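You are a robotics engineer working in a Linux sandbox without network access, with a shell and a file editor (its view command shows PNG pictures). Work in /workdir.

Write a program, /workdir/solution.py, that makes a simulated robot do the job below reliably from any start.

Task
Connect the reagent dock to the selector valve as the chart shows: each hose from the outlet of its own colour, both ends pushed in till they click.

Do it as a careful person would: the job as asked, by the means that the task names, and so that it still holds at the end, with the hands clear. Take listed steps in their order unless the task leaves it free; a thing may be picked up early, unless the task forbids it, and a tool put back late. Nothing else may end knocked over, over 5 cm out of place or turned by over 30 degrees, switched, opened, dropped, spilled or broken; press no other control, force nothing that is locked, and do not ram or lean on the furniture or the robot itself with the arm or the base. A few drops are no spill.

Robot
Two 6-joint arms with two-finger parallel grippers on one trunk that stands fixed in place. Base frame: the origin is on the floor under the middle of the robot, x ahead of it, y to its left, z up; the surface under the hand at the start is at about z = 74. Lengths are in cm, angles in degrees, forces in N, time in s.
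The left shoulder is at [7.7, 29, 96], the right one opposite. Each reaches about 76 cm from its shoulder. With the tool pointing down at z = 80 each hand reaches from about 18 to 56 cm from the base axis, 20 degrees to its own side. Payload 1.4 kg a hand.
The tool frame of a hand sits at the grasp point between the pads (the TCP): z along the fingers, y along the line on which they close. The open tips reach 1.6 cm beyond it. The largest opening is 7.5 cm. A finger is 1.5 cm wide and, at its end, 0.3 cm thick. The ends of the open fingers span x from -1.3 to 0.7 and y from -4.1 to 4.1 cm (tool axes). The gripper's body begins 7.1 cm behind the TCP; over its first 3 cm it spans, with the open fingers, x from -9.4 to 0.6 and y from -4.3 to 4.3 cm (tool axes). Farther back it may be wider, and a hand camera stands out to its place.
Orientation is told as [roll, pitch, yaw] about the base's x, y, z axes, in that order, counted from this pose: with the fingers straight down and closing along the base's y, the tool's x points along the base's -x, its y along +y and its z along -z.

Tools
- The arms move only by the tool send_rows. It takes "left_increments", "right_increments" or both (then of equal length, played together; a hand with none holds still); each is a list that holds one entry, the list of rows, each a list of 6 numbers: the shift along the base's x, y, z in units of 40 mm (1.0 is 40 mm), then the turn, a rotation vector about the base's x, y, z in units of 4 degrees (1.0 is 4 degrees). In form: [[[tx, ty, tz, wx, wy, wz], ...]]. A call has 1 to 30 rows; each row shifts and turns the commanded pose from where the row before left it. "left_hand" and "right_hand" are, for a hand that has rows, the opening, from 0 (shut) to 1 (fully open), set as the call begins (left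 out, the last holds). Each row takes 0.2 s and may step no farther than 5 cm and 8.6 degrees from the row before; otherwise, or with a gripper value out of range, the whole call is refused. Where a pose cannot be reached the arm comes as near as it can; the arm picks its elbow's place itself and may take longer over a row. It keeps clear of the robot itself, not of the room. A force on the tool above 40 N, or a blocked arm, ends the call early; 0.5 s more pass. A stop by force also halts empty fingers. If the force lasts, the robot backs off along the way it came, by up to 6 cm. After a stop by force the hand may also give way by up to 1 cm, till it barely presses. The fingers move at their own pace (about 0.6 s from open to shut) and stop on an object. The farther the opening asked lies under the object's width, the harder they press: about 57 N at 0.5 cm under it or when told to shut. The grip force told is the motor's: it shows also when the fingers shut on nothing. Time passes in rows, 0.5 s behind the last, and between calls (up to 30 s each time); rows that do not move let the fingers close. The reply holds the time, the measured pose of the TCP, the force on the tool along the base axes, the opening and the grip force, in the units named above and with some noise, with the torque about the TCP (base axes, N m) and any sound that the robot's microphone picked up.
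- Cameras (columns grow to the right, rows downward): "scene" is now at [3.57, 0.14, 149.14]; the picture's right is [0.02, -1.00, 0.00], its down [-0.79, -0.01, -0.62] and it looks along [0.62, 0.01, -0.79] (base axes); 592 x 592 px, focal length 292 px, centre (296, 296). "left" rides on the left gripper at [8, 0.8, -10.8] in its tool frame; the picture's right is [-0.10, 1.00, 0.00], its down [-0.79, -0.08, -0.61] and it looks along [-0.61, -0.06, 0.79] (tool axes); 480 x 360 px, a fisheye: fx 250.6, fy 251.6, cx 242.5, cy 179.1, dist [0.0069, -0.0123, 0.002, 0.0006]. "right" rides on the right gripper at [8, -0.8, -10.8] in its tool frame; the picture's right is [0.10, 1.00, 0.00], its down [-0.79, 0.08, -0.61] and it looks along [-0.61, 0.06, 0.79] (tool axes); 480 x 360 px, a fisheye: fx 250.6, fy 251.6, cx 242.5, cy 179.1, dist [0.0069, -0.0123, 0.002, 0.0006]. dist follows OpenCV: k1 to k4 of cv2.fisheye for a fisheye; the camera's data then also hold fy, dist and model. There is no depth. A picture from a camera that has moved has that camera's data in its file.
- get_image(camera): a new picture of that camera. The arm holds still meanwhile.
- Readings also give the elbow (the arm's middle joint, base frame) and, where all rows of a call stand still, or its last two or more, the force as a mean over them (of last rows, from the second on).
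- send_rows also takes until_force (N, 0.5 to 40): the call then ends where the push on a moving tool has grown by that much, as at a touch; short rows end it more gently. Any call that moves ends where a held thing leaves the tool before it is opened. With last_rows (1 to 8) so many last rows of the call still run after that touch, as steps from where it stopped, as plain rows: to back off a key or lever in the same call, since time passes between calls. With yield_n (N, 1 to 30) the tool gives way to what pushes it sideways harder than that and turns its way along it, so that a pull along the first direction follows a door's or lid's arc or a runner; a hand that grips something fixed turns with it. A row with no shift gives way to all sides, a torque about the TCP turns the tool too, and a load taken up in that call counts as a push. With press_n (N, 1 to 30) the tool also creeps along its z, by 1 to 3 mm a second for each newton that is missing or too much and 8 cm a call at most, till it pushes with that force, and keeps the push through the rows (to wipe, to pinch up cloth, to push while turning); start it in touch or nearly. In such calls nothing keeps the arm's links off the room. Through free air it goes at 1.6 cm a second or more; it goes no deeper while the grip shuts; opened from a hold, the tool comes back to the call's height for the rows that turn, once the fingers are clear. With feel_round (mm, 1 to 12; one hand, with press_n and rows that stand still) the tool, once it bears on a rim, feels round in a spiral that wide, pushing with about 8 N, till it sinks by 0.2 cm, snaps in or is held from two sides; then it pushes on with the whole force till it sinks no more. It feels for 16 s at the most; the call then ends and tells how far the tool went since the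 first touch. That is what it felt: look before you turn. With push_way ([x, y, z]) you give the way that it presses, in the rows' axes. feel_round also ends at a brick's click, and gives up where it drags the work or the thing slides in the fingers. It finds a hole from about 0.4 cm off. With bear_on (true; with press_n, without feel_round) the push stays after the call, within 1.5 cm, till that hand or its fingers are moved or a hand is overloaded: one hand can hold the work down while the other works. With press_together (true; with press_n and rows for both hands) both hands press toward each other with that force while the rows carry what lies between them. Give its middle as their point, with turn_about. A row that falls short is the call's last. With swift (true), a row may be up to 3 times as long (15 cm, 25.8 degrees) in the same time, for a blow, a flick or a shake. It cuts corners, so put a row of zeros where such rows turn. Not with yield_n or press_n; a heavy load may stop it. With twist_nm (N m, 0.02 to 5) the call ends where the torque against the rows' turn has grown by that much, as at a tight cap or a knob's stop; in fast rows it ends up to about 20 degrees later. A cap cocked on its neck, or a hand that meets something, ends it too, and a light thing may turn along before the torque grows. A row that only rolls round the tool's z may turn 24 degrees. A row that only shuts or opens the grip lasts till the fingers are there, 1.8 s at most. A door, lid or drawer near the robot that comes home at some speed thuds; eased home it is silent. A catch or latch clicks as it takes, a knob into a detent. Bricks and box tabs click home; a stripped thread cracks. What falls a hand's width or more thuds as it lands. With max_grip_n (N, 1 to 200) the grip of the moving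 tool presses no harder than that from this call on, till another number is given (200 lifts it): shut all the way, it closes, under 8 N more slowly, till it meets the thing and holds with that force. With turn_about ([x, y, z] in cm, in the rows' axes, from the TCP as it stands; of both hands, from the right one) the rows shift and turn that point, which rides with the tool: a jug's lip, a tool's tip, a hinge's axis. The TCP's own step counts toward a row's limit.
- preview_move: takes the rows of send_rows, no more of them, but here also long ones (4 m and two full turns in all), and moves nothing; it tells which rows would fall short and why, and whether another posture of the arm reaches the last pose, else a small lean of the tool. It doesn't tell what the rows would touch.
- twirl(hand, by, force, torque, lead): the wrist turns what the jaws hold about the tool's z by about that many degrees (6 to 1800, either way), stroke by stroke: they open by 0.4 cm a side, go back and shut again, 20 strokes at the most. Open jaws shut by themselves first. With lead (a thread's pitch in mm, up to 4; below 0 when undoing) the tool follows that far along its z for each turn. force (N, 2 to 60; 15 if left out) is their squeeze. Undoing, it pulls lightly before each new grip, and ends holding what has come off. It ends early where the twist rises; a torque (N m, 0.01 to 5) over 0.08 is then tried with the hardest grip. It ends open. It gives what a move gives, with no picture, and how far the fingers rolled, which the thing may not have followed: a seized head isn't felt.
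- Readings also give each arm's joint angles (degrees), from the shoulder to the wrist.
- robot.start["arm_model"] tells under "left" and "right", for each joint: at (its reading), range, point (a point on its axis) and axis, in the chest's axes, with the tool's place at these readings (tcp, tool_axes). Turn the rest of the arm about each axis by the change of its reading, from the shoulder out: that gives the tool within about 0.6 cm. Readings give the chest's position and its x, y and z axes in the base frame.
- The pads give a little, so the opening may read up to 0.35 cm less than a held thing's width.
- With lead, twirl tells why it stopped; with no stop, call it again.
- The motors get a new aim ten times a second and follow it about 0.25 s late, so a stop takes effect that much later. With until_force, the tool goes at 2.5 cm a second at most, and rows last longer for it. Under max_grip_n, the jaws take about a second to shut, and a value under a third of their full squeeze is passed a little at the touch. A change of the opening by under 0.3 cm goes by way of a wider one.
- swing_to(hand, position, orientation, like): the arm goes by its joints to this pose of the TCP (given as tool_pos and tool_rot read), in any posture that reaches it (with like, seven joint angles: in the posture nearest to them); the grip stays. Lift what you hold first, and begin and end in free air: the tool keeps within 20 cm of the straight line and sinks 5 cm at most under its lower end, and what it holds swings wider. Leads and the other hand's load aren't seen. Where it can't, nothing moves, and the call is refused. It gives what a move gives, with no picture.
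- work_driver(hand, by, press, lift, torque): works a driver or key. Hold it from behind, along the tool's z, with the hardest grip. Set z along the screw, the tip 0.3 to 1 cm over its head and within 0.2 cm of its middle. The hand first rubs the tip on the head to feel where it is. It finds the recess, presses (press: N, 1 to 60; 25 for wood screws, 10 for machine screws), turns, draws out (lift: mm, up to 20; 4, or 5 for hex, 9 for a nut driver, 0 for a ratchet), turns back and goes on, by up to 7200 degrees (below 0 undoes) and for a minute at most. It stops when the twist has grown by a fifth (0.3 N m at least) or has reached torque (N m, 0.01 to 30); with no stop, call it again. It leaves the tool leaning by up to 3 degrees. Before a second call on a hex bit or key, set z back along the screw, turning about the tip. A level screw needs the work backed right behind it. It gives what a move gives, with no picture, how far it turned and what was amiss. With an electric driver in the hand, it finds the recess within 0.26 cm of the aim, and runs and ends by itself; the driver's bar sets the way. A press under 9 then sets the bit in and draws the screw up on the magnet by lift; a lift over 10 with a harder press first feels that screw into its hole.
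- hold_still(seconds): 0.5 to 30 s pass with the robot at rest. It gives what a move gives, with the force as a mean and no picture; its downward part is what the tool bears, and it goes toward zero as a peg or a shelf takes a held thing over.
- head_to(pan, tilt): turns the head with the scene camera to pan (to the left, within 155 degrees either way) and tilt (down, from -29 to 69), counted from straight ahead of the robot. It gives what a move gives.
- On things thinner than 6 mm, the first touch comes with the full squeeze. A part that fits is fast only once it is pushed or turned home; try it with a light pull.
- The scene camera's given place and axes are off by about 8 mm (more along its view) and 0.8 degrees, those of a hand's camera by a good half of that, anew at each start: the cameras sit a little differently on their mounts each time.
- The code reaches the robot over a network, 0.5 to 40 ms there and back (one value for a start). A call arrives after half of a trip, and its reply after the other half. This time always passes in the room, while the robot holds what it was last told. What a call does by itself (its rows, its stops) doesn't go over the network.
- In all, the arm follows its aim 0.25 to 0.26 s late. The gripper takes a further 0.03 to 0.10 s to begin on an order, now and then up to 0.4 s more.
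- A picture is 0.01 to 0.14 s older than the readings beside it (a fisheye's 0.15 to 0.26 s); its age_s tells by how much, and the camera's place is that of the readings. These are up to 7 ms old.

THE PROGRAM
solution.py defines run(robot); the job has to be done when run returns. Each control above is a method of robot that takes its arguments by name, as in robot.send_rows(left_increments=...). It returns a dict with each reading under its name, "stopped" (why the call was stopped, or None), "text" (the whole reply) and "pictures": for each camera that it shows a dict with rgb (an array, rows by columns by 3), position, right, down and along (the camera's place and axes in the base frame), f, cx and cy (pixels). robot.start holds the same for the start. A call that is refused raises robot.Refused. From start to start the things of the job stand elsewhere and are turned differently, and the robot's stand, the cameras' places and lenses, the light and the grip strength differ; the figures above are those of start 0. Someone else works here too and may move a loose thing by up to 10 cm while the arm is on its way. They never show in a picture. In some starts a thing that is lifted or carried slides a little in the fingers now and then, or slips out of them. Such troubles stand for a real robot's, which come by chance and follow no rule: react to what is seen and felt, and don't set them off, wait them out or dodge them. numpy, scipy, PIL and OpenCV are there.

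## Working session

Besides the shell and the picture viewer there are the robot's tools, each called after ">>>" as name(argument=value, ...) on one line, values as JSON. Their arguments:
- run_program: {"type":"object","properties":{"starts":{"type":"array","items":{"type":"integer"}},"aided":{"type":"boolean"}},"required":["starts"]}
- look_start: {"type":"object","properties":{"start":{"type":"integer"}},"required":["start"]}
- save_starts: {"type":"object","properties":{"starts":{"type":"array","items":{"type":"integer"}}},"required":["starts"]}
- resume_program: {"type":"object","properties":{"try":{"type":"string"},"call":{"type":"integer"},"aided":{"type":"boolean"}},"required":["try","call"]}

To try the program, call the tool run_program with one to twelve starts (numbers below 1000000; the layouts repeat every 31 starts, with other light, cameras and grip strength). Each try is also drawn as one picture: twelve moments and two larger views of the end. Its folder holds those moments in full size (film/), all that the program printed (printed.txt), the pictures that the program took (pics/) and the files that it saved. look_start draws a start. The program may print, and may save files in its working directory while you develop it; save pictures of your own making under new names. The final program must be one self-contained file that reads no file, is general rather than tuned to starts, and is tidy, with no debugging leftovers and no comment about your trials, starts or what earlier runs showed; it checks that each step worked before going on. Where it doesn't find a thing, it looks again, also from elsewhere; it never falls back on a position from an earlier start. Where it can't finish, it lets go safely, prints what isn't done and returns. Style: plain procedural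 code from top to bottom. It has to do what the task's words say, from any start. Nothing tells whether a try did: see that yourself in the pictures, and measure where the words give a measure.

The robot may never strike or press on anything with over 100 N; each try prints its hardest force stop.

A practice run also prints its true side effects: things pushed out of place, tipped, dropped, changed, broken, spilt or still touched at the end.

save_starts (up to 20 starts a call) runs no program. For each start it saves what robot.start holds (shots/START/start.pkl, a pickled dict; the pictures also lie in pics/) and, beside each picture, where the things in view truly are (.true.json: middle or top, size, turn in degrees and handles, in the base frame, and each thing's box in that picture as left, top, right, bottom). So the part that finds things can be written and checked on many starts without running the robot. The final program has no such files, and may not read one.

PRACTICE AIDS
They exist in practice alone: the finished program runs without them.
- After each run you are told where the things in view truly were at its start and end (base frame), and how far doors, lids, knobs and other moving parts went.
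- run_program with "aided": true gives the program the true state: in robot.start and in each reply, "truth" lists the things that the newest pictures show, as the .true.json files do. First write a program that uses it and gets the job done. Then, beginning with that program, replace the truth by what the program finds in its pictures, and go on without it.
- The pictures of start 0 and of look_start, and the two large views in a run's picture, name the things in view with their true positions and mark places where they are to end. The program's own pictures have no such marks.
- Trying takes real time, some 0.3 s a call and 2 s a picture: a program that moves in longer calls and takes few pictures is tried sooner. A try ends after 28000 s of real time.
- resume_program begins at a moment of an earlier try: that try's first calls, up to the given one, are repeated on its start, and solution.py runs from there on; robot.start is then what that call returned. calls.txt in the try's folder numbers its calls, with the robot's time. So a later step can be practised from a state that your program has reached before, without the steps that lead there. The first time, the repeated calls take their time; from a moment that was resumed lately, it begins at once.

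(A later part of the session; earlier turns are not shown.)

```bash
cd /workdir; cat dev/parts/20_see.py
```

```text
# ---------------------------------------------------------------- pictures

def camera_axes(picture):
    return np.array([picture["right"], picture["down"], picture["along"]], float)


def to_pixels(picture, points):
    seen = (np.asarray(points, float) - picture["position"]) @ camera_axes(picture).T
    x, y, z = seen[..., 0], seen[..., 1], seen[..., 2]
    if picture.get("model") == "fisheye":
        off = np.maximum(np.hypot(x, y), 1e-9)
        angle = np.arctan2(off, z)
        scale = angle * np.polyval([*picture["dist"][::-1], 1.0], angle ** 2) / off
    else:
        scale = 1.0 / np.maximum(z, 1e-3)
    return np.stack([picture["cx"] + picture["f"] * scale * x,
                     picture["cy"] + picture.get("fy", picture["f"]) * scale * y], -1)


def to_rays(picture, pixels):
    flat = (np.asarray(pixels, float) - [picture["cx"], picture["cy"]]) / [picture["f"], picture.get("fy", picture["f"])]
    off = np.maximum(np.linalg.norm(flat, axis=-1, keepdims=True), 1e-9)
    angle = np.arctan(off)
    if picture.get("model") == "fisheye":
        for _ in range(6):
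            angle = off / np.polyval([*picture["dist"][::-1], 1.0], angle ** 2)
    return np.concatenate([np.sin(angle) * flat / off, np.cos(angle)], -1) @ camera_axes(picture)


def sample(image, pixels):
    return map_coordinates(image, [pixels[..., 1], pixels[..., 0]], order=1, cval=np.nan)


def photo(camera):
    """A new picture with its brightness and the share of each hose colour in every pixel."""
    picture = develop(state["robot"].get_image(camera=camera)["pictures"][camera])
    if camera in HANDS:
        picture["position"] += tool_pose(camera)[1] @ state[camera]["camera_shift"]
    return picture


def develop(raw):
    picture = dict(raw, position=np.array(raw["position"], float))
    rgb = raw["rgb"].astype(np.float32) + 4.0
    grey = rgb.mean(2)
    lit = (grey > np.percentile(grey, 35)) & (grey < 245) & (np.ptp(rgb, axis=2) < 0.3 * grey)
    rgb /= np.median(rgb[lit] / grey[lit, None], 0)
    red, green, blue = cv2.split(rgb)
    grey = rgb.mean(2)
    usual = np.median(grey[lit])
    across, along = (green - blue) / np.sqrt(3.0), (2.0 * red - green - blue) / 3.0
    hue = np.degrees(np.arctan2(cv2.GaussianBlur(across, (0, 0), 0.8), cv2.GaussianBlur(along, (0, 0), 0.8)))
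    vivid = np.hypot(across, along) / (grey + 0.08 * usual)
    picture.update(grey=grey / usual, red=red / usual, share={})
    for colour, (its_hue, tolerance, its_vividness) in COLOURS.items():
        match = np.exp(-(wrap(hue - its_hue) / tolerance) ** 4)
        picture["share"][colour] = (np.minimum(vivid / its_vividness, 1.0) * match).astype(np.float32)
    picture["coloured"] = np.max(list(picture["share"].values()), 0)
    return picture


def top_view(picture, image, low, high, height, cell):
    """An image laid out on a level plane, and the places of its cells."""
    x, y = np.meshgrid(np.arange(low[0], high[0], cell), np.arange(low[1], high[1], cell), indexing="ij")
    places = np.stack([x, y, np.full_like(x, height)], -1)
    return np.nan_to_num(sample(image, to_pixels(picture, places))).astype(np.float32), places


def stencil(reach, cell):
    return np.mgrid[-round(reach / cell):round(reach / cell) + 1, -round(reach / cell):round(reach / cell) + 1] * cell


def mean_over(view, mask):
    return cv2.filter2D(view, -1, mask.astype(np.float32) / mask.sum(), borderType=cv2.BORDER_CONSTANT)


def circle(count):
    return np.array([level(angle) for angle in np.arange(count) * 360.0 / count])


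def fit_outline(image, outline, start, spread, reaches, contrast, tolerance):
    """Fits a pose to the edges at which the image falls off across an outline.

    outline(pose) gives the outline's pixels and their outward normals.
    Returns the pose and which of the outline's points found an edge where it puts them.
    """
    pose = np.array(start, float)
    for reach in reaches:
        pixels, normals = outline(pose)
        steps = np.arange(-reach - 1.0, reach + 1.01, 0.25)
        values = sample(image, pixels[:, None] + normals[:, None] * steps[:, None])
        fall = np.nan_to_num(values[:, :-8] - values[:, 8:]) * np.isfinite(values).all(1)[:, None]
        peak, height = fall.argmax(1), fall.max(1)
        seen = (height > contrast) & (peak > 0) & (peak < fall.shape[1] - 1)
        weight = np.maximum(fall - 0.6 * height[:, None], 0) * (np.abs(np.arange(fall.shape[1]) - peak[:, None]) < 8)
        edges = pixels + normals * (weight @ steps[4:-4] / (weight.sum(1) + 1e-9))[:, None]

        def misses(trial):
            return np.r_[((outline(trial)[0] - edges) * normals).sum(1) * seen / (0.2 * reach), (trial - start) / spread]
        pose = least_squares(misses, pose, loss="cauchy", x_scale=spread, max_nfev=25).x
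    return pose, seen & (np.abs(((outline(pose)[0] - edges) * normals).sum(1)) < tolerance)


# ---------------------------------------------------------------- the dock, the valve and the chart

def ring_image(picture, name):
    """An image in which the rings round this device's ports are bright."""
    if name == "dock":
        return picture["coloured"]
    return np.minimum(picture["red"] * (1.0 - picture["coloured"]), 1.3) / 1.3


def ports_of(device):
    """The five ports, from left to right."""
    return device["middle"] + np.arange(-2, 3)[:, None] * device["pitch"] * level(device["facing"] - 90.0)


def find_device(picture, name):
    """Finds a row of five rings in the scene picture."""
    device, cell = dict(DEVICES[name], name=name), 0.2
    view, places = top_view(picture, ring_image(picture, name), (35, -55), (75, 60), TOP, cell)
    off = np.hypot(*stencil(3.0, cell)) / device["radius"]
    outside = (off > 1.25) & (off < 1.55)
    rings = mean_over(view, (off > 0.4) & (off < 0.8)) - mean_over(view, outside)
    if name == "valve":
        blue, _ = top_view(picture, picture["share"]["blue"], (35, -55), (75, 60), TOP, cell)
        hole = mean_over(view, (off > 0.4) & (off < 0.8)) - mean_over(view, off < 0.2)
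        rings = (rings + 0.5 * np.minimum(hole, 0.1)) * (mean_over(blue, outside) > 0.05)
    best = (0.0, None, None)
    for facing in np.arange(-24.0, 24.5, 1.0):
        steps = (ports_of(dict(device, middle=np.zeros(3), facing=facing))[:, :2] / cell).round().astype(int)
        each = np.array([np.roll(rings, -step, (0, 1)) for step in steps])
        score = 0.5 * (each.mean(0) + each.min(0))
        if score.max() > best[0]:
            best = (score.max(), places.reshape(-1, 3)[score.argmax()], facing)
    if best[0] < 0.12:
        return None
    return dict(device, middle=best[1], facing=best[2], score=best[0])


def outlet_colours(picture, dock):
    """Which of the dock's ports has which colour."""
    rings = to_pixels(picture, ports_of(dock)[:, None] + 0.6 * dock["radius"] * circle(12))
    match = np.array([sample(picture["share"][colour], rings).mean(1) for colour in COLOURS])
    colours, ports = linear_sum_assignment(-match)
    if match[colours, ports].min() < 0.3:
        return None
    return dict(zip(COLOURS, ports.tolist()))


def digit_shapes():
    """The digits 1 to 5, drawn in strokes."""
    strokes = [[(5, 6), (11, 2), (11, 26)],
               [(4, 8), (5, 3), (10, 2), (15, 4), (15, 10), (4, 23), (4, 26), (16, 26)],
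               [(4, 6), (6, 2), (13, 2), (15, 6), (14, 11), (9, 13), (14, 15), (16, 20), (14, 26), (6, 26), (4, 21)],
               [(13, 26), (13, 2), (11, 2), (3, 20), (17, 20)],
               [(15, 2), (5, 2), (4, 14), (10, 10), (15, 13), (16, 20), (13, 26), (6, 26), (4, 21)]]
    return [cv2.polylines(np.zeros((36, 28), np.float32), [np.array(s) + 4], False, 1.0, 4) for s in strokes]


def read_chart(picture, dock):
    """Follows each colour's arrow on the chart and reads the digit that it points at."""
    rows, columns = np.indices(picture["grey"].shape)
    behind = dock["middle"] + (dock["depth"] - dock["front"]) * level(dock["facing"])
    beyond = rows < to_pixels(picture, behind)[1] - 5
    on_paper = cv2.dilate(picture["grey"], np.ones((15, 15))) > 1.15
    discs = []
    for colour in COLOURS:
        share = picture["share"][colour] * beyond * on_paper * (np.abs(columns - to_pixels(picture, behind)[0]) < 110)
        blurred = cv2.GaussianBlur(share, (0, 0), 3.0)
        row, column = np.unravel_index(blurred.argmax(), blurred.shape)
        if blurred.max() < 0.4:
            return None
        discs.append([column, row])
    discs = np.array(discs, float)
    ends = discs[np.argsort(discs[:, 0])[[0, -1]]]
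    across = (ends[1] - ends[0]) / 4.0
    pitch = np.linalg.norm(across)
    ink = 1.0 - picture["grey"] / cv2.dilate(picture["grey"], np.ones((9, 9)))
    match = []
    for colour, disc in zip(COLOURS, discs):
        offset = np.stack([columns, rows], -1) - disc
        near = np.linalg.norm(offset, axis=-1) / pitch
        share = picture["share"][colour]
        disc = disc + np.average(offset[near < 0.45], 0, share[near < 0.45])
        arrow = (near > 0.5) & (near < 1.2) & (offset[..., 1] > 1.5 * np.abs(offset[..., 0]))
        down = unit(np.average(np.stack([columns, rows], -1)[arrow], 0, share[arrow] ** 2 + 1e-9) - disc)
        scores = []
        for height in np.arange(0.44, 0.75, 0.04):
            v, u = np.mgrid[0.85 / height * 28:2.0 / height * 28, -22:23] / 28.0
            patch = sample(ink, disc + 0.62 * u[..., None] * across + height * pitch * v[..., None] * down)
            patch = np.nan_to_num(patch).astype(np.float32)
            scores.append([cv2.matchTemplate(patch, cv2.GaussianBlur(shape, (0, 0), 1.8), cv2.TM_CCOEFF_NORMED).max()
                           for shape in digit_shapes()])
        match.append(np.max(scores, 0))
    match = np.array(match)
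    colours, digits = linear_sum_assignment(-match)
    if match[colours, digits].min() < 0.6:
        return None
    return dict(zip(COLOURS, digits.tolist()))


def ring_rows(picture, image, device, expected, scope):
    """The likeliest places in the picture for a row of five rings, as the pixels of their middles."""
    soft = np.pad(cv2.GaussianBlur(image, (0, 0), 0.8), 200)
    eye = picture["position"]
    wide, high = round(70 * scope), round(50 * scope)
    shifts = np.mgrid[-wide:wide + 1:2, -high:high + 1].reshape(2, -1).T
    rows = []
    for roll in 1.5 * np.arange(-round(4 * scope), round(4 * scope) + 1):
        for nearer in 0.8 * np.arange(-round(3 * scope), round(3 * scope) + 1):
            ports = eye + (expected - eye - nearer * unit(expected[2] - eye)) @ turn(roll * level(device["facing"])).T
            means = []
            for scale in (0.8, 1.3):
                rims = np.clip(to_pixels(picture, ports[:, None] + scale * device["radius"] * circle(12)), -99, 499)
                at = rims.round().astype(int) + 200 + shifts[:, None, None]
                means.append(soft[at[..., 1], at[..., 0]])
            score = np.minimum(means[0] - means[1], 0.4).mean((1, 2))
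            rows += [(score[i], to_pixels(picture, ports) + shifts[i]) for i in np.argsort(-score)[:300:3]]
    distinct = []
    for score, row in sorted(rows, key=lambda entry: -entry[0]):
        if len(distinct) < 5 and score > 0.08 and all(np.abs(row - other).mean() > 3.5 for other in distinct):
            distinct.append(row)
    return distinct


def locate_ports(picture, device, expected, tilt, scope):
    """Where a hand's camera sees the five ports and how it sees the device tilted; None if it is unsure."""
    image, eye = ring_image(picture, device["name"]), picture["position"]
    centres, outward = np.repeat(expected, 36, 0), np.tile(circle(36), (5, 1)) @ tilt.T
    rim, onward = centres + device["radius"] * outward, np.cross(tilt @ UP, outward)
    spread = np.array([1.5, 1.5, 1.5, 4.0, 4.0, 4.0, 0.5]) * max(scope, 0.4)

    def placed(pose, points):
        return eye + (points - eye) @ turn(pose[3:6]).T + pose[:3]

    def outline(pose):
        pixels = to_pixels(picture, placed(pose, rim))
        normals = unit(to_pixels(picture, placed(pose, rim + 0.01 * onward)) - pixels)[:, ::-1] * [-1.0, 1.0]
        return pixels + pose[6] * normals, normals

    best, best_score = None, 0.42
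    state.pop('fit', 0)  # DBG
    for row in ring_rows(picture, image, device, expected, scope):
        rough = least_squares(lambda pose: np.r_[(to_pixels(picture, placed(pose, expected)) - row).ravel() / 1.5,
                                                 pose / spread], np.zeros(7)).x
        pose, agree = fit_outline(image, outline, rough, spread, (5.0, 3.0, 2.0, 2.0), 0.08, 0.5)
        each = agree.reshape(5, -1).mean(1)
        score = each.mean() - 0.03 * np.sum((pose / spread) ** 2)
        if score > best_score and (each > 0.3).sum() >= (5 if scope > 0.5 else 3):
            best, best_score = (placed(pose, expected), turn(pose[3:6]) @ tilt), score
            state['fit'] = (score, each, pose, outline(pose)[0], agree)  # DBG
        if best_score > 0.8:
            break
    return best


# ---------------------------------------------------------------- the couplings

def without_devices(picture, colour, margin):
    """A colour's share in the picture, with the devices' tops and the blue valve's sides blanked."""
    share = picture["share"][colour].copy()
    for name, device in state["devices"].items():
        ahead, across = level(device["facing"]), level(device["facing"] - 90.0)
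        corners = [device["middle"] * [1, 1, 0] + a * ahead + b * across + z * UP
                   for a in np.linspace(-margin, device["depth"] + margin, 5) - device["front"]
                   for b in np.linspace(-1.0, 1.0, 5) * (device["width"] / 2 + margin)
                   for z in (TABLE if (name, colour) == ("valve", "blue") else TABLE + 2.0, TOP + margin)]
        cv2.fillConvexPoly(share, cv2.convexHull(to_pixels(picture, corners).round().astype(np.int32)), 0.0)
    return share


def trail_heading(view, offsets, heading):
    """A coupling's heading, refined by the line that it forms with the first of its hose."""
    for width in (1.5, 1.1):
        along, across = offsets @ level(heading), offsets @ level(heading + 90.0)
        near = (along > -4.0) & (along < 1.3) & (np.abs(across) < width)
        heading += np.degrees(np.arctan(np.polyfit(along[near], across[near], 1, w=view[near] + 1e-6)[0]))
    return wrap(heading)


def find_couplings(picture, share, low, high, height=TABLE + RADIUS, cell=0.2):
    """The two likeliest lying couplings in an image of their colour's share: middle and heading of each."""
    view, places = top_view(picture, share, low, high, height, cell)
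    grey, _ = top_view(picture, picture["grey"] * (1.0 - picture["coloured"]), low, high, height, cell)
    x, y = stencil(2.6, cell)
    headings = np.arange(0.0, 180.0, 7.5)
    scores = []
    for heading in headings:
        cos, sin, _ = level(heading)
        along, across = np.abs(x * cos + y * sin), np.abs(y * cos - x * sin)
        scores.append(mean_over(view, (along < 1.4) & (across < 0.6))
                      - 0.6 * mean_over(view, (along < 1.4) & (across > 0.9) & (across < 1.4))
                      - 0.4 * mean_over(view, (along > 1.7) & (along < 2.2) & (across < 0.7)))
    score, turned = np.max(scores, 0), np.argmax(scores, 0)
    found = []
    while len(found) < 2 and score.max() > 0.42:
        cell_at = np.unravel_index(score.argmax(), score.shape)
        middle, heading = places[cell_at], headings[turned[cell_at]]
        along, across = (places - middle) @ level(heading), np.abs((places - middle) @ level(heading + 90.0))
        hose = (np.abs(along) > 2.2) & (np.abs(along) < 5.0) & (across < 0.35 * np.abs(along) - 0.3)
        collar = (np.abs(np.abs(along) - 1.85) < 0.25) & (across < 0.4)
        backward = ((view * np.sign(along))[hose].sum() * cell ** 2 + (grey * np.sign(along))[collar].mean()
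                    + 0.3 * unit((places - middle)[view > 0.2].mean(0)) @ level(heading))
        heading = trail_heading(view, places - middle, heading + 180.0 * (backward > 0))
        found.append(dict(middle=middle, heading=heading))
        score[(np.abs(along) < 3.0) & (across < 1.2)] = 0.0
    return found


def fit_coupling(picture, colour, middle, heading):
    """Refines a lying coupling's place from the outline of its coloured body. None if that does not fit."""
    eye = picture["position"]

    def outline(pose):
        centre, axis = middle + pose[:3], level(heading + pose[3])
        side = unit(np.cross(axis, eye - centre))
        top = np.cross(side, axis)
        steps = np.linspace(-1.0, 1.1, 9)[:, None]
        points = [centre + steps * axis + sign * SEEN_RADIUS * side for sign in (-1.0, 1.0)]
        outward = [-side] * len(steps) + [side] * len(steps)
        for sign, radius, spans in ((1.0, SEEN_RADIUS, (0.44, 0.48, 0.52)), (-1.0, 0.55, (0.1, 0.25, 0.4))):
            end, spans = centre + sign * SEEN_BODY / 2 * axis, np.r_[spans, np.negative(spans)][:, None]
            points.append(end + spans * side - np.sign(sign * axis @ (eye - end)) * np.sqrt(radius ** 2 - spans ** 2) * top)
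            outward += [sign * axis] * len(spans)
        pixels = to_pixels(picture, np.vstack(points))
        return pixels, unit(to_pixels(picture, np.vstack(points) + 0.01 * np.array(outward)) - pixels)

    pose, agree = fit_outline(picture["share"][colour], outline, np.zeros(4), np.array([1.0, 1.0, 1.0, 10.0]),
                              (6.0, 4.0, 2.5), 0.12, 1.2)
    state['fit'] = (0, agree.mean(), pose, outline(pose)[0], agree)  # DBG
    if agree.mean() < 0.5:
        return None
    # A coupling in the shade looks thinner and so farther off, but it cannot lie under the table.
    ray = middle + pose[:3] - eye
    height = np.clip(eye[2] + ray[2], TABLE + RADIUS - 0.4, TABLE + RADIUS + 1.9)
    return dict(middle=eye + ray * (height - eye[2]) / ray[2], heading=wrap(heading + pose[3]))


def fingertip_ray(picture, darkness, point):
    """The ray to the end of the finger that should end near this point."""
    column, row = to_pixels(picture, point).round().astype(int)
    window = cv2.resize(darkness[row - 30:row + 36, column - 30:column + 31], None, fx=4, fy=4)
    finger = (window > 0.5 * np.percentile(window, 98)).astype(np.uint8)
    count, labels, sizes, _ = cv2.connectedComponentsWithStats(cv2.morphologyEx(finger, cv2.MORPH_OPEN, np.ones((7, 7))))
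    if count < 2:
        return None
    rows, columns = np.nonzero(labels == 1 + sizes[1:, cv2.CC_STAT_AREA].argmax())
    end = np.array([columns[rows < rows.min() + 10].mean(), rows.min()])
    return to_rays(picture, (end + 0.5) / 4.0 - 0.5 + [column - 30, row - 30]) if rows.min() > 0 else None


def camera_shift(hand, background):
    """How far the hand's camera sits off its told place, from where it sees the open fingers' ends."""
    picture = photo(hand)
    darkness = np.clip(1.0 - picture["grey"] / background["grey"], 0.0, 1.0)
    place, axes = tool_pose(hand)
    ends = [place + axes @ (FINGERTIP + [0.0, side * (gap(hand) / 2 + 0.27), 0.0]) for side in (-1, 1)]
    rays = [fingertip_ray(picture, darkness, end) for end in ends]
    if any(ray is None for ray in rays):
        return None
    crossing = [np.eye(3) - np.outer(ray, ray) for ray in rays]
    eye = np.linalg.solve(sum(crossing), sum(c @ end for c, end in zip(crossing, ends)))
    shift = axes.T @ (eye - picture["position"])
    miss = max(np.linalg.norm(c @ (end - eye)) for c, end in zip(crossing, ends))
    dbg('  tips miss', miss)  # DBG
    return shift if np.linalg.norm(shift) < 2.5 and miss < 0.13 else None
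```

```bash
cd /workdir; cat dev/parts/30_plan.py; cat dev/parts/dbg.py
```

```text
# ---------------------------------------------------------------- planning

def grip_pose(coupling, grip):
    """The tool's pose for pinching a lying coupling, and the way in which the tool leaves it."""
    heading, tilt = coupling["heading"] + 180.0 * grip["flip"], grip["tilt"]
    leaning = turn(grip["lean"] * level(heading))
    below = 1.6 * np.cos(np.radians(tilt)) + (0.35 if tilt > 0 else -0.7) * np.sin(np.radians(tilt)) - RADIUS
    place = (coupling["middle"] - NECK * (grip.get("tight") == "neck") * level(coupling["heading"])
             - (0.17 + 0.016 * tilt) * level(heading) + below * leaning @ UP)
    return place, leaning @ tool_axes(0, tilt, heading - 180.0), leaning @ UP


def plug_pose(port, yaw, nose, tilt=np.eye(3), pitch=GRIP_TILT - 90.0):
    """The tool's pose that has the held coupling upright with its nose (tool axes) at this place."""
    axes = turn(np.degrees(np.cross(UP, tilt @ UP))) @ tool_axes(0, pitch, yaw)
    return port - axes @ nose, axes


def gripper_outline():
    """Points on the half-open gripper and its camera, in tool axes."""
    fingers = [(x, side * (1.6 + 2.35 * part), 1.6 - 8.7 * part) for side in (-1, 1)
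               for part in np.linspace(0, 1, 8) for x in (0.7, 0.2 - 4.4 * part, -0.35 - 8.7 * part)]
    body = [(x, y, z) for x in np.linspace(0.6, -9.4, 5) for y in np.linspace(-4.5, 4.5, 4) for z in (-7.1, -10.1)]
    camera = [(8.0 + x, y, -10.8 + z) for x in (-2, 4) for y in (-3, 3) for z in (-4, 2)]
    return np.array(fingers + body + camera)


def faces_of(device, points):
    """How far points lie outside a device's front, back, left and right, and these faces' outward headings."""
    ahead = (points - device["middle"]) @ level(device["facing"]) + device["front"]
    left = (points - device["middle"]) @ level(device["facing"] + 90.0)
    outside = [-ahead, ahead - device["depth"], left - device["width"] / 2, -left - device["width"] / 2]
    return np.array(outside), device["facing"] + np.array([180.0, 0.0, 90.0, -90.0])


def room(place, axes):
    """How far the gripper in this pose keeps from the dock, the valve and the couplings that stand in them."""
    points = place + gripper_outline() @ axes.T
    gaps = []
    for name, device in state["devices"].items():
        gaps.append(np.maximum(faces_of(device, points)[0].max(0), points[:, 2] - TOP - 0.6).min())
        for colour, port in device["port"].items():
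            if name not in state["open"][colour]:
                beside = np.linalg.norm((points - ports_of(device)[port])[:, :2], axis=1) - 1.5
                gaps.append(np.maximum(beside, points[:, 2] - TOP - 5.5).min())
    return min(gaps)


def nearest_face(coupling):
    """How far a coupling lies from the nearest device, and the heading that leads off that device."""
    outside, headings = min((faces_of(device, coupling["middle"]) for device in state["devices"].values()),
                            key=lambda faces: faces[0].max())
    return outside.max(), headings[outside.argmax()]


def ease(hand, place, axes):
    """How far, in this pose, the joints keep from their limits and the elbow from being nearly straight."""
    q, miss = inverse(hand, place, axes)
    low, high = state[hand]["range"].T
    return min(*(q - low), *(high - q), q[2] - 12.0) if miss < 0.05 else 0.0


def grip_cost(coupling, grip):
    """What speaks against taking the coupling with this grip; infinite if it cannot be done."""
    place, axes, out = grip_pose(coupling, grip)
    distance, away = nearest_face(dict(middle=place))
    give = max(3.1 - distance, 0.0) * level(away) * ("tight" in grip)
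    if room(place + give, axes) < 0.8 + 0.7 * coupling.get("bumps", 0):
        return np.inf
    least = np.inf
    for rise in (0.0, 6.0):
        least = min(least, ease(grip["hand"], place + rise * out, axes))
        if least < 4.0:
            return np.inf
    failures = sum(all(tried.get(key) == grip.get(key) for key in ("hand", "tilt", "flip", "tight"))
                   and abs(tried["lean"] - grip["lean"]) < 9.0 for tried in coupling.get("tried", []))
    return grip["cost"] + max(10.0 - least, 0.0) / 2.0 + 4.0 * failures


def best_grips(coupling, grips, count):
    """So many of these grips as suit the coupling best, each with its whole cost."""
    best = []
    for grip in sorted(grips, key=lambda grip: grip["cost"]):
        if len(best) >= count and grip["cost"] >= best[count - 1]["cost"]:
            break
        best = sorted(best + [dict(grip, cost=grip_cost(coupling, grip))], key=lambda grip: grip["cost"])
    return [grip for grip in best[:count] if grip["cost"] < np.inf]


def plug_yaw(hand, name, colour):
    """The way that this hand can face while it plugs this port, or None if it cannot reach it."""
    device = state["devices"][name]
    known = device.setdefault("yaws", {})
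    if (hand, colour) not in known:
        port, nose = ports_of(device)[device["port"][colour]], np.array([3.6, 0.0, 2.7])
        yaws = device["facing"] - SIDE[hand] * np.array([0.0, 8.0, 16.0, 24.0, 32.0])
        known[hand, colour] = next((yaw for yaw in yaws if all(
            ease(hand, *plug_pose(port + ahead * level(yaw) + rise * UP, yaw, nose)) > 4.0
            for ahead, rise in ((2.0, -2.5), (-6.0, 7.0)))), None)
    return known[hand, colour]


def plugging_grip(coupling, name):
    """The best grip from which this coupling can go straight into the device, or None."""
    grips = []
    for hand in HANDS:
        yaw = plug_yaw(hand, name, coupling["colour"])
        if yaw is not None:
            askew = abs(yaw - state["devices"][name]["facing"])
            grips += [dict(hand=hand, tilt=GRIP_TILT, flip=False, lean=lean, cost=abs(lean) / 8.0 + askew / 12.0)
                      for lean in (0.0, -8.0, 8.0, -15.0, 15.0, -21.0, 21.0)]
    return next(iter(best_grips(coupling, grips, 1)), None)


def crowding(coupling, picture):
    """How much of the other hoses lies where the fingers would come down."""
    along, across = np.mgrid[-2.4:2.5:0.3, -1.8:1.9:0.3]
    places = (coupling["middle"] + along[..., None] * level(coupling["heading"])
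              + across[..., None] * level(coupling["heading"] + 90.0))
    others = sum(sample(picture["share"][colour], to_pixels(picture, places))
                 for colour in COLOURS if colour != coupling["colour"])
    return float(np.nan_to_num(others).clip(0.1).mean() - 0.1)


def free_spots(coupling, picture):
    """Places on the table to which a coupling can be drawn, the best first."""
    dock, valve = state["devices"]["dock"], state["devices"]["valve"]
    row = min(dock["middle"][0], valve["middle"][0])
    trail = coupling["middle"] - 15.0 * level(coupling["heading"])
    anchors = [ports_of(device)[device["port"][coupling["colour"]]] for name, device in state["devices"].items()
               if name not in state["open"][coupling["colour"]]]
    spots = []
    for x in np.arange(row - 22.0, row - 7.5, 1.0):
        for y in np.arange(valve["middle"][1] - 22.0, dock["middle"][1] + 22.0, 2.0):
            middle = np.array([x, y, TABLE + RADIUS])
            way = np.linalg.norm(middle - coupling["middle"])
            if way > 2.5 and all(np.linalg.norm(middle - port) < HOSE_REACH for port in anchors):
                slack = max(0.0, 15.0 - np.linalg.norm(middle - trail))
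                for bend in (0.0, -18.0, 18.0):
                    spot = dict(colour=coupling["colour"], middle=middle, heading=heading_of(middle - trail) + bend)
                    spot["cost"] = (way + 2.0 * slack + 200.0 * crowding(spot, picture) + abs(bend) / 12.0
                                    + abs(wrap(spot["heading"] - coupling["heading"])) / 8.0)
                    spots.append(spot)
    return sorted(spots, key=lambda spot: spot["cost"])


def good_spots(coupling, name, picture):
    """The free spots from which a coupling can be taken for plugging, even if it comes to lie a little off."""
    for spot in free_spots(coupling, picture)[:400]:
        strays = (plugging_grip(dict(spot, middle=spot["middle"] + [1.0, side, 0.0], heading=spot["heading"] + 6.0 * side), name)
                  for side in (-1.5, 1.5))
        if all(grip and grip["cost"] < 4.5 for grip in strays):
            yield spot


def plan_shift(coupling, name, picture):
    """A grip for a coupling that lies badly, and a spot for it from which it can be taken for plugging."""
    grips = [dict(hand=hand, tilt=tilt, flip=flip, lean=lean, cost=abs(lean) / 12.0 + abs(tilt) / 20.0)
             for lean in (0.0, -10.0, 10.0, -20.0, 20.0) for tilt in (0.0, 12.0, GRIP_TILT, -12.0, -22.0)
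             for flip in (False, True) for hand in HANDS]
    # In a tight grip, one finger slides down a device's face to get behind the coupling or its hose.
    grips += [dict(grip, lean=more * grip["lean"], cost=grip["cost"] + extra, tight=part)
              for grip in grips if abs(grip["lean"]) == 20.0 and abs(grip["tilt"]) < 15.0
              for part, more, extra in (("body", 1.3, 2.0), ("body", 1.0, 3.0), ("neck", 1.3, 4.0), ("neck", 1.0, 5.0))]
    grips = best_grips(coupling, grips, 4)
    for spot in good_spots(coupling, name, picture) if grips else []:
        for grip in grips:
            if grip_cost(spot, grip) < np.inf:
                return grip, spot
    return None


def runs_under_dock(coupling):
    """How far behind the dock's front the hose of a coupling at its left side goes in under it; 0 for any other."""
    front, _, beside, _ = faces_of(state["devices"]["dock"], coupling["middle"])[0]
    return max(-front - 0.17 * beside, 0.0) if 0.0 < beside < 12.0 else 0.0


def after_drag(coupling, port):
    """Where a hose's free end will lie once the other end is in this port."""
    away = (coupling["middle"] - port) * [1, 1, 0]
    drag = np.linalg.norm(away) - HOSE_REACH + 1.0
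    if drag < 2.0:
        return coupling, 0.0
    return dict(coupling, middle=coupling["middle"] - drag * unit(away), heading=heading_of(away)), drag


def loose_couplings(picture):
    """The couplings that lie on the table, by colour, from left to right."""
    row = min(device["middle"][0] for device in state["devices"].values())
    loose = {}
    for colour, ends in state["open"].items():
        if ends:
            share = without_devices(picture, colour, 2.0 if picture.get("model") == "fisheye" else 0.15)
            found = find_couplings(picture, share, (row - 34.0, -55.0), (row + 20.0, 68.0), cell=0.25)[:len(ends)]
            for end in found:
                end["colour"] = colour
                for note in state["notes"]:
                    if note["colour"] == colour and np.linalg.norm(note["middle"] - end["middle"]) < 1.2:
                        end.update(note)
            loose[colour] = sorted(found, key=lambda end: -end["middle"][1])
    return loose


def next_steps(picture):
    """What could be done next, the best first: a loose coupling and the device that it is to go into."""
    steps = []
    for colour, ends in loose_couplings(picture).items():
        names = state["open"][colour]
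        if len(ends) < len(names):
            between = np.mean([device["middle"][1] for device in state["devices"].values()])
            names = ["dock" if end["middle"][1] > between else "valve" for end in ends]
        for i, (end, name) in enumerate(zip(ends, names)):
            grip = plugging_grip(end, name)
            cost = min(grip["cost"], 5.0) if grip else 5.0
            if len(ends) == 2:
                device = state["devices"][name]
                other, drag = after_drag(ends[1 - i], ports_of(device)[device["port"][colour]])
                other_grip = plugging_grip(other, names[1 - i])
                cost += 0.4 * drag + (min(other_grip["cost"], 5.0) if other_grip else 5.0)
            rank = -100.0 * (len(state["open"][colour]) == 1) - np.mean([end["middle"][0] for end in ends])
            steps.append(dict(coupling=end, name=name, grip=grip, order=(len(end.get("tried", [])) // 4, rank, cost)))
    return sorted((step for step in steps if state["tries"][step["coupling"]["colour"]] < TRIES),
                  key=lambda step: step["order"])

import pickle as _pk, time as _tm, os as _os
LOG = []
REPLAY = None
_T0 = _tm.time()
def dbg(*a):
    with open('dbg.txt', 'a') as f:
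        with np.printoptions(precision=2, suppress=True, linewidth=250):
            print('%4d %5.0f %6.1f' % (len(LOG)-1, _tm.time()-_T0, state.get('reading', {}).get('t', 0)), *[round(float(x),2) if isinstance(x,(float,np.floating)) else x for x in a], file=f)
class Spy:
    def __init__(s, robot):
        s.r = robot; s.Refused = robot.Refused; s.old = []
        if REPLAY: s.old = _pk.load(open('/workdir/%s/log.pkl' % REPLAY[0], 'rb'))[:REPLAY[1]+1]
        s.start = s.old[0][2] if s.old else robot.start
        LOG.append(('start', {}, s.start)); s.truth = s.start.get('truth', [])
    def __getattr__(s, name):
        def call(**kw):
            if len(LOG) < len(s.old):
                n, kw, r = s.old[len(LOG)]
                assert n == name, (n, name, len(LOG))
            else:
                r = getattr(s.r, name)(**kw)
            LOG.append((name, kw, r)); s.truth = r.get('truth', [])
            return r
        return call
def truth(name, near):
    ts = sorted([t for t in state['robot'].truth if t['name']==name], key=lambda t: np.linalg.norm(np.array(t['centre'])-near))
    return (ts[0]['centre'], ts[0]['yaw'], ts[0]['tilt']) if ts else None
def dump(): _pk.dump(LOG, open('log.pkl', 'wb'))
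def extra(): return [l for l in state['reading']['text'].split('\n') if not l.startswith(('left_','right_','left j','right j','chest','head','t:'))]
```

```bash
cd /workdir; sed -n 1,290p dev/parts/40_act.py
```

```text
# ---------------------------------------------------------------- taking and laying down

def holds(hand):
    return 0.9 < gap(hand) < 1.5


def look_for(picture, coupling, reach):
    """Finds a lying coupling in a hand's picture, within so far of where it is expected. None if it is not there."""
    middle = coupling["middle"]
    found = find_couplings(picture, picture["share"][coupling["colour"]], middle - reach - 5.0, middle + reach + 5.0,
                           middle[2], 0.15)
    for near in sorted(found, key=lambda near: np.linalg.norm(near["middle"] - middle)):
        if np.linalg.norm(near["middle"] - middle) < reach:
            if reach < 2.0 and abs(wrap(near["heading"] - coupling["heading"])) > 90.0:
                near["heading"] += 180.0
            fitted = fit_coupling(picture, coupling["colour"], near["middle"], near["heading"])
            dbg('  look', fitted and (fitted['middle'], round(fitted['heading'])), 'agree', state['fit'][1], 'true', truth(coupling['colour'] + ' coupling', middle))  # DBG
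            if fitted and (reach > 2.0 or abs(wrap(fitted["heading"] - coupling["heading"])) < 25.0):
                return dict(coupling, **fitted)
    return None


def finger_room(picture, coupling, side):
    """How far from the coupling's axis a finger may come down on this side without taking in a neighbour."""
    along, across = np.mgrid[-1.6:1.5:0.2, 0.9:2.25:0.1]
    places = (coupling["middle"] - 0.4 * UP + along[..., None] * level(coupling["heading"])
              + side * across[..., None] * level(coupling["heading"] + 90.0))
    others = sum(sample(picture["share"][colour], to_pixels(picture, places))
                 for colour in COLOURS if colour != coupling["colour"])
    taken = across[0][(others > 0.5).sum(0) > 1]
    return float(np.clip(taken.min() - 0.55, 1.0, 1.6)) if len(taken) else 1.6


def sight_coupling(coupling, grip):
    """Looks at a lying coupling from a little above and behind, where the fingers do not hide it."""
    hand = grip["hand"]
    place, axes, out = grip_pose(coupling, grip)
    back = -unit(axes[:, 0] * [1, 1, 0])
    view = place + 7.0 * out + grip["tilt"] / 9.0 * back
    if np.linalg.norm(tool_pose(hand)[0] - view) > 15.0:
        sweep_to(hand, view + (CLEAR - view[2]) * UP, axes, **{hand + "_hand": 0.45})
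    for further in (0.0, 2.5):
        go(hand, view + further * (out + back), axes, rest=3)
        picture = photo(hand)
        seen = look_for(picture, coupling, 5.0)
        if seen:
            return seen, picture
    raise Trouble("the %s coupling is not where it was" % coupling["colour"])


def take(coupling, grip):
    """Pinches a lying coupling. Returns the coupling as it lies in the shut fingers."""
    hand, colour = grip["hand"], coupling["colour"]
    seen, picture = sight_coupling(coupling, grip)
    if abs(wrap(seen["heading"] - coupling["heading"])) > 12.0:
        coupling = dict(coupling, heading=seen["heading"])
        state["notes"][-1]["heading"] = seen["heading"]
        if grip_cost(coupling, grip) == np.inf:
            raise Trouble("the %s coupling does not lie as it seemed to" % colour)
        if abs(wrap(seen["heading"] - heading_of(tool_pose(hand)[1][:, 0]) - 180.0 * grip["flip"])) > 35.0:
            go(hand, tool_pose(hand)[0] + (CLEAR - tool_pose(hand)[0][2]) * UP, tool_pose(hand)[1], rest=0)
            sweep_to(hand, tool_pose(hand)[0], grip_pose(coupling, grip)[1])
            seen, picture = sight_coupling(coupling, grip)
    for attempt in range(3):
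        rooms = [finger_room(picture, seen, side) for side in (1.0, -1.0)]
        aside = (rooms[0] - rooms[1]) / 2.0 * level(seen["heading"] + 90.0)
        dbg('  rooms', rooms)  # DBG
        place, axes, out = grip_pose(seen, grip)
        go(hand, place + aside + 4.0 * out, axes, rest=0, **{hand + "_hand": sum(rooms) / 7.5})
        settle(hand, place + aside + 2.3 * out, axes, 0.35)
        seen = look_for(photo(hand), seen, 1.9) or seen
        place, axes, out = grip_pose(seen, grip)
        place = place + aside + (0.9 * np.tan(np.radians(abs(grip["lean"]))) - 0.15) * out
        if np.linalg.norm(np.cross(place - tool_pose(hand)[0], out)) > min(rooms) - RADIUS - 0.1:
            settle(hand, place + 1.9 * out, axes, 0.25)
        touch_down(hand, place, axes, out)
        play({hand: []}, 2)
        there = look_for(photo(hand), seen, 1.9)
        off = grip_pose(there or seen, grip)[0] + aside - tool_pose(hand)[0]
        height, along, across = -off @ out, abs(off @ level(seen["heading"])), abs(off @ axes[:, 1])
        dbg('  off', height, along, across, bool(there))  # DBG
        if (height < 0.75 + 0.03 * abs(grip["lean"]) + 0.3 * attempt and across < 0.8
                and along < (0.45 if grip["tilt"] == GRIP_TILT else 0.8) and (there or attempt)):
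            break
        go(hand, tool_pose(hand)[0] + 3.0 * out, axes, rest=0)
        if height > 2.0 or attempt == 2:
            state["notes"][-1]["bumps"] = coupling.get("bumps", 0) + (height > 2.0)
            raise Trouble("the fingers do not get down round the %s coupling" % colour)
        seen, picture = sight_coupling(there or seen, grip)
    play({hand: []}, 5, **{hand + "_hand": 0.0})
    seen = look_for(photo(hand), dict(there or seen, middle=(there or seen)["middle"] + aside), 1.9) if holds(hand) else None
    dbg('  gap', gap(hand))  # DBG
    if not seen:
        raise Trouble("the fingers did not get the %s coupling" % colour)
    return seen


def take_at_face(coupling, grip):
    """Pinches a coupling that lies against a device, or the hose right behind it."""
    hand, away = grip["hand"], level(nearest_face(coupling)[1])
    seen, _ = sight_coupling(coupling, grip)
    place, axes, out = grip_pose(seen, grip)
    opening = 2.0 if grip["tight"] == "body" else 1.5
    go(hand, place + 4.5 * out + 0.7 * away, axes, step=1.0, rest=0, **{hand + "_hand": opening / 7.5})
    settle(hand, place + 2.8 * out + 0.5 * away, axes, 0.35, 0.8)
    seen = look_for(photo(hand), seen, 1.9) or seen
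    place, axes, out = grip_pose(seen, grip)
    place = place + 0.3 * away
    settle(hand, place + 2.6 * UP, axes, 0.25, 0.5)
    dbg('  over', tool_pose(hand)[0] - place, state['reading'][hand + '_force']); photo(hand)  # DBG
    go(hand, place - 1.0 * UP, axes, step=0.4, free=False)
    dbg('  at', tool_pose(hand)[0] - place, state['reading'][hand + '_force'], truth(coupling['colour'] + ' coupling', place)); photo(hand)  # DBG
    play({hand: []}, 5, **{hand + "_hand": 0.0})
    dbg('  gap', gap(hand), tool_pose(hand)[0] - place)  # DBG
    seen = look_for(photo(hand), seen, 1.9) or seen
    if gap(hand) < 0.1:
        go(hand, tool_pose(hand)[0] + 3.0 * out + away, axes, step=1.5)
        raise Trouble("the fingers did not get behind the %s coupling" % coupling["colour"])
    return seen


def lay_down(hand, grip, spot, hold):
    """Lays the held coupling, whose middle is at hold (tool axes), on the table and lets go."""
    _, axes, out = grip_pose(spot, grip)
    place = spot["middle"] - axes @ hold
    go(hand, place + 2.5 * UP, axes, step=2.5, rest=0)
    touch_down(hand, place, axes, UP)
    play({hand: []}, 3, **{hand + "_hand": 0.36})
    go(hand, tool_pose(hand)[0] + 4.0 * out, axes, step=2.0, rest=0)


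def shift(coupling, grip, spot):
    """Draws a coupling that lies badly to a better spot."""
    hand = grip["hand"]
    seen = take_at_face(coupling, grip) if "tight" in grip else take(coupling, grip)
    place, axes = tool_pose(hand)
    go(hand, place + 2.5 * grip_pose(seen, grip)[2], axes, step=1.5, rest=0)
    spot = dict(spot, middle=spot["middle"] + seen["middle"] - coupling["middle"])
    lay_down(hand, grip, spot, axes.T @ (seen["middle"] - place))


# ---------------------------------------------------------------- a hose under the dock

def pinch_cartridge(hand, dock):
    """Pinches the sides of the dock's leftmost cartridge, which stands a little proud of its top."""
    ports, tilt = ports_of(dock), np.eye(3)
    ahead, axes = level(dock["facing"]), tool_axes(0, -32.0, dock["facing"])
    sweep_to(hand, ports[2] + 12.0 * UP, axes, **{hand + "_hand": (CARTRIDGE + 0.75) / 7.5})
    for back in (0.0, 3.0, -2.0):
        go(hand, ports[2] + 10.0 * UP - back * ahead, axes, rest=3)
        seen = locate_ports(photo(hand), dock, ports, tilt, 1.0)
        if seen:
            break
    else:
        raise Trouble("the ports of the dock cannot be made out")
    ports, tilt = seen
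    settle(hand, ports[1] + 3.0 * ahead + 5.0 * UP, axes)
    seen = locate_ports(photo(hand), dock, ports, tilt, 0.5)
    dbg('  cartridge', ports[0], seen and seen[0][0])  # DBG
    ports, tilt = seen or (ports, tilt)
    left, up = unit(ports[0] - ports[4]), tilt @ UP
    ahead = np.cross(left, up)
    place, axes = ports[0] + 5.0 * ahead + 2.2 * up + 1.1 * left, np.array([ahead, left, up]).T @ tool_axes(0, -32.0, 0)
    # The inner finger touches the cartridge's top, then hops across it till it sinks into the gap beside it.
    settle(hand, place + 2.0 * up, axes)
    touch_down(hand, place, axes, up)
    top = tool_pose(hand)[0] @ up
    for _ in range(10):
        place = place + (top - place @ up) * up - 0.25 * left
        go(hand, tool_pose(hand)[0] + 0.7 * up, axes, rest=0)
        settle(hand, place + 0.4 * up, axes, 0.12)
        go(hand, place - 1.0 * up, axes, step=0.4, free=False)
        dbg('    hop', tool_pose(hand)[0] - place, (place - ports[0]) @ left, state['reading'][hand + '_force'])  # DBG
        if tool_pose(hand)[0] @ up < top - 0.3:
            go(hand, place - 1.6 * up, axes, free=False)
            dbg('    deep', tool_pose(hand)[0] - place)  # DBG
            play({hand: []}, 5, **{hand + "_hand": 0.0})
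            break
    dbg('  gap', gap(hand)); photo(hand)  # DBG
    if abs(gap(hand) - CARTRIDGE) > 0.4:
        raise Trouble("the fingers did not get the dock's cartridge")


def swing_dock(hand, way, lag):
    """Tips the dock's left end up and sets it down so much farther back, which takes its foot over a hose."""
    dock = state["devices"]["dock"]
    pinch_cartridge(hand, dock)
    ahead, arm_length = level(dock["facing"]), 22.6
    start, start_axes = tool_pose(hand)
    pivot = start - arm_length * level(dock["facing"] + 90.0)
    q, force, rise, swing, play_taken, lifted = posture(hand), 0.0, 0.0, 0.0, 0.0, False
    for _ in range(30):
        moved = tool_pose(hand)[0] - start
        play_taken = moved[2] if force <= 15.0 and not lifted else play_taken
        height = moved[2] - play_taken
        dbg('    swing', force, rise, swing, moved, state['reading'][hand + '_force'], gap(hand), [(t['centre'], t['yaw'], t['tilt']) for t in state['robot'].truth if 'dock' in t['name']])  # DBG
        if moved @ ahead > way or gap(hand) < CARTRIDGE - 0.5 or force > 26.0:
            break
        if not lifted and height > 0.75:
            # Once the arm swings, the joints' friction no longer holds it down.
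            lifted, force, rise = True, force + (rise - 1.8) / 0.35 - 6.0, 1.8
        if lifted:
            force, swing = force + 2.2 * np.clip(1.3 - height, -1.5, 0.5), swing + 1.5 * (height > 0.7)
        else:
            force, rise = force + (5.0 if force < 15.0 else 0.8), rise + 0.25
        spin = turn(-swing * UP)
        tipped = turn(np.degrees(max(rise - 0.9, 0.0) / arm_length) * ahead)
        before, q = q, nearest(hand, pivot + spin @ (start - pivot) + rise * UP, spin @ tipped @ start_axes, q)
        aim = with_lead(hand, before, [q])[0]
        if not lifted:
            aim[1] = q[1] + 0.6 * state[hand]["band"][0, 1]
        aim += push_lead(hand, q, force * UP, FINGERTIP)
        # A tool that stays turned too far from its aim counts as blocked, so the wrist's lead is cut short.
        aim[3] += max(np.linalg.norm(turn_vector(forward(hand, aim)[1] @ tool_pose(hand)[1].T)) - lag, 0.0)
        play({hand: [aim]})
    place, axes = tool_pose(hand)
    down = nearest(hand, np.r_[place[:2], start[2]], axes, q)
    aim = state[hand]["aim"]
    play({hand: [aim + part * (down - aim) for part in np.linspace(0.1, 1.0, 10)]}, 2)
    dbg('    set down', tool_pose(hand)[0] - start, state['reading'][hand + '_force'], gap(hand), [(t['centre'], t['yaw'], t['tilt']) for t in state['robot'].truth if 'dock' in t['name']])  # DBG
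    play({hand: []}, 3, **{hand + "_hand": (CARTRIDGE + 1.0) / 7.5})
    go(hand, tool_pose(hand)[0] + 5.0 * UP, axes, step=2.5, rest=0)


def free_trapped_hose():
    """A hose that lies behind the dock's front left foot cannot reach its ports till the foot has been moved."""
    ends = [end for ends in loose_couplings(photo("scene")).values() for end in ends]
    trapped = max(ends, key=runs_under_dock, default=None)
    dbg('UNDER', trapped and runs_under_dock(trapped))  # DBG
    if not trapped or runs_under_dock(trapped) < 1.6:
        return
    first = ports_of(state["devices"]["dock"])[0]
    way = whole_way = np.clip(runs_under_dock(trapped) + 0.6, 4.0, 4.6)
    for lag in (18.0, 17.0, 16.0, 17.5):
        try:
            swing_dock("left", way, lag)
        except Trouble as trouble:
            print("Trying again:", trouble)
            dbg('TROUBLE', trouble)  # DBG
            play({"left": [posture("left")]}, 3, left_hand=0.75)
        park("left")
        follow_devices(photo("scene"))
        way = whole_way - np.linalg.norm(ports_of(state["devices"]["dock"])[0] - first)
        if way < 1.1:
            return
    print("The %s hose stays caught under the dock, and is left alone." % trapped["colour"])
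    state["tries"][trapped["colour"]] = TRIES


# ---------------------------------------------------------------- plugging

def nose_place(hand, nose):
    place, axes = tool_pose(hand)
    return place + axes @ nose


def carried_over(ports, tilt, way):
    """Where a hand will see the ports after its camera has gone this way: it sits a little askew of its readings."""
    return ports + way - tilt @ way


def sight_port(hand, device, index, yaw, nose):
    """Brings the nose just over a port, looking ever closer. Returns the port and the tilt as the hand has them."""
    ports, tilt = ports_of(device) + device.setdefault("bias", {}).get(hand, 0.0), np.eye(3)
    sweep_to(hand, *plug_pose(ports[index] - 8.0 * level(yaw) + 8.0 * UP, yaw, nose, tilt, GRIP_TILT - 82.0))
    for back, rise, dip in ((5.5, 6.0, 8.0), (6.5, 8.0, 14.0), (4.0, 6.5, 18.0)):
        go(hand, *plug_pose(ports[index] - back * level(yaw) + rise * UP, yaw, nose, tilt, GRIP_TILT - 90.0 + dip), rest=3)
        picture = photo(hand)
        seen = locate_ports(picture, device, ports, tilt, 1.0)
        dbg('  wide', seen and (seen[0][index], turn_vector(seen[1])), state.get('fit', [0, 0])[:2])  # DBG
        if seen:
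            break
    else:
        raise Trouble("the ports of the %s cannot be made out" % device["name"])
    ports, tilt = seen
    device["bias"][hand] = ports[index] - ports_of(device)[index]
    for back, rise, scope in ((2.5, 3.5, 0.35), (0.7, 1.7, 0.15)):
        settle(hand, *plug_pose(ports[index] - back * level(yaw) + rise * UP, yaw, nose, tilt), 0.15 * back + 0.1)
        eye, picture = picture["position"], photo(hand)
        ports = carried_over(ports, tilt, picture["position"] - eye)
        seen = locate_ports(picture, device, ports, tilt, scope)
        dbg('  near', seen and (seen[0][index], turn_vector(seen[1])), state.get('fit', [0, 0])[:2], 'nose', nose_place(hand, nose), 'true', truth(state['colour'] + ' coupling', ports[index]))  # DBG
        ports, tilt = seen or (ports, tilt)
    return carried_over(ports[index], tilt, ports[index] - nose_place(hand, nose)), tilt


def feel_for_hole(hand, port, yaw, nose, tilt):
    """Slides the nose forward over the place of a port under a light push. Returns the port once it has dropped in."""
```

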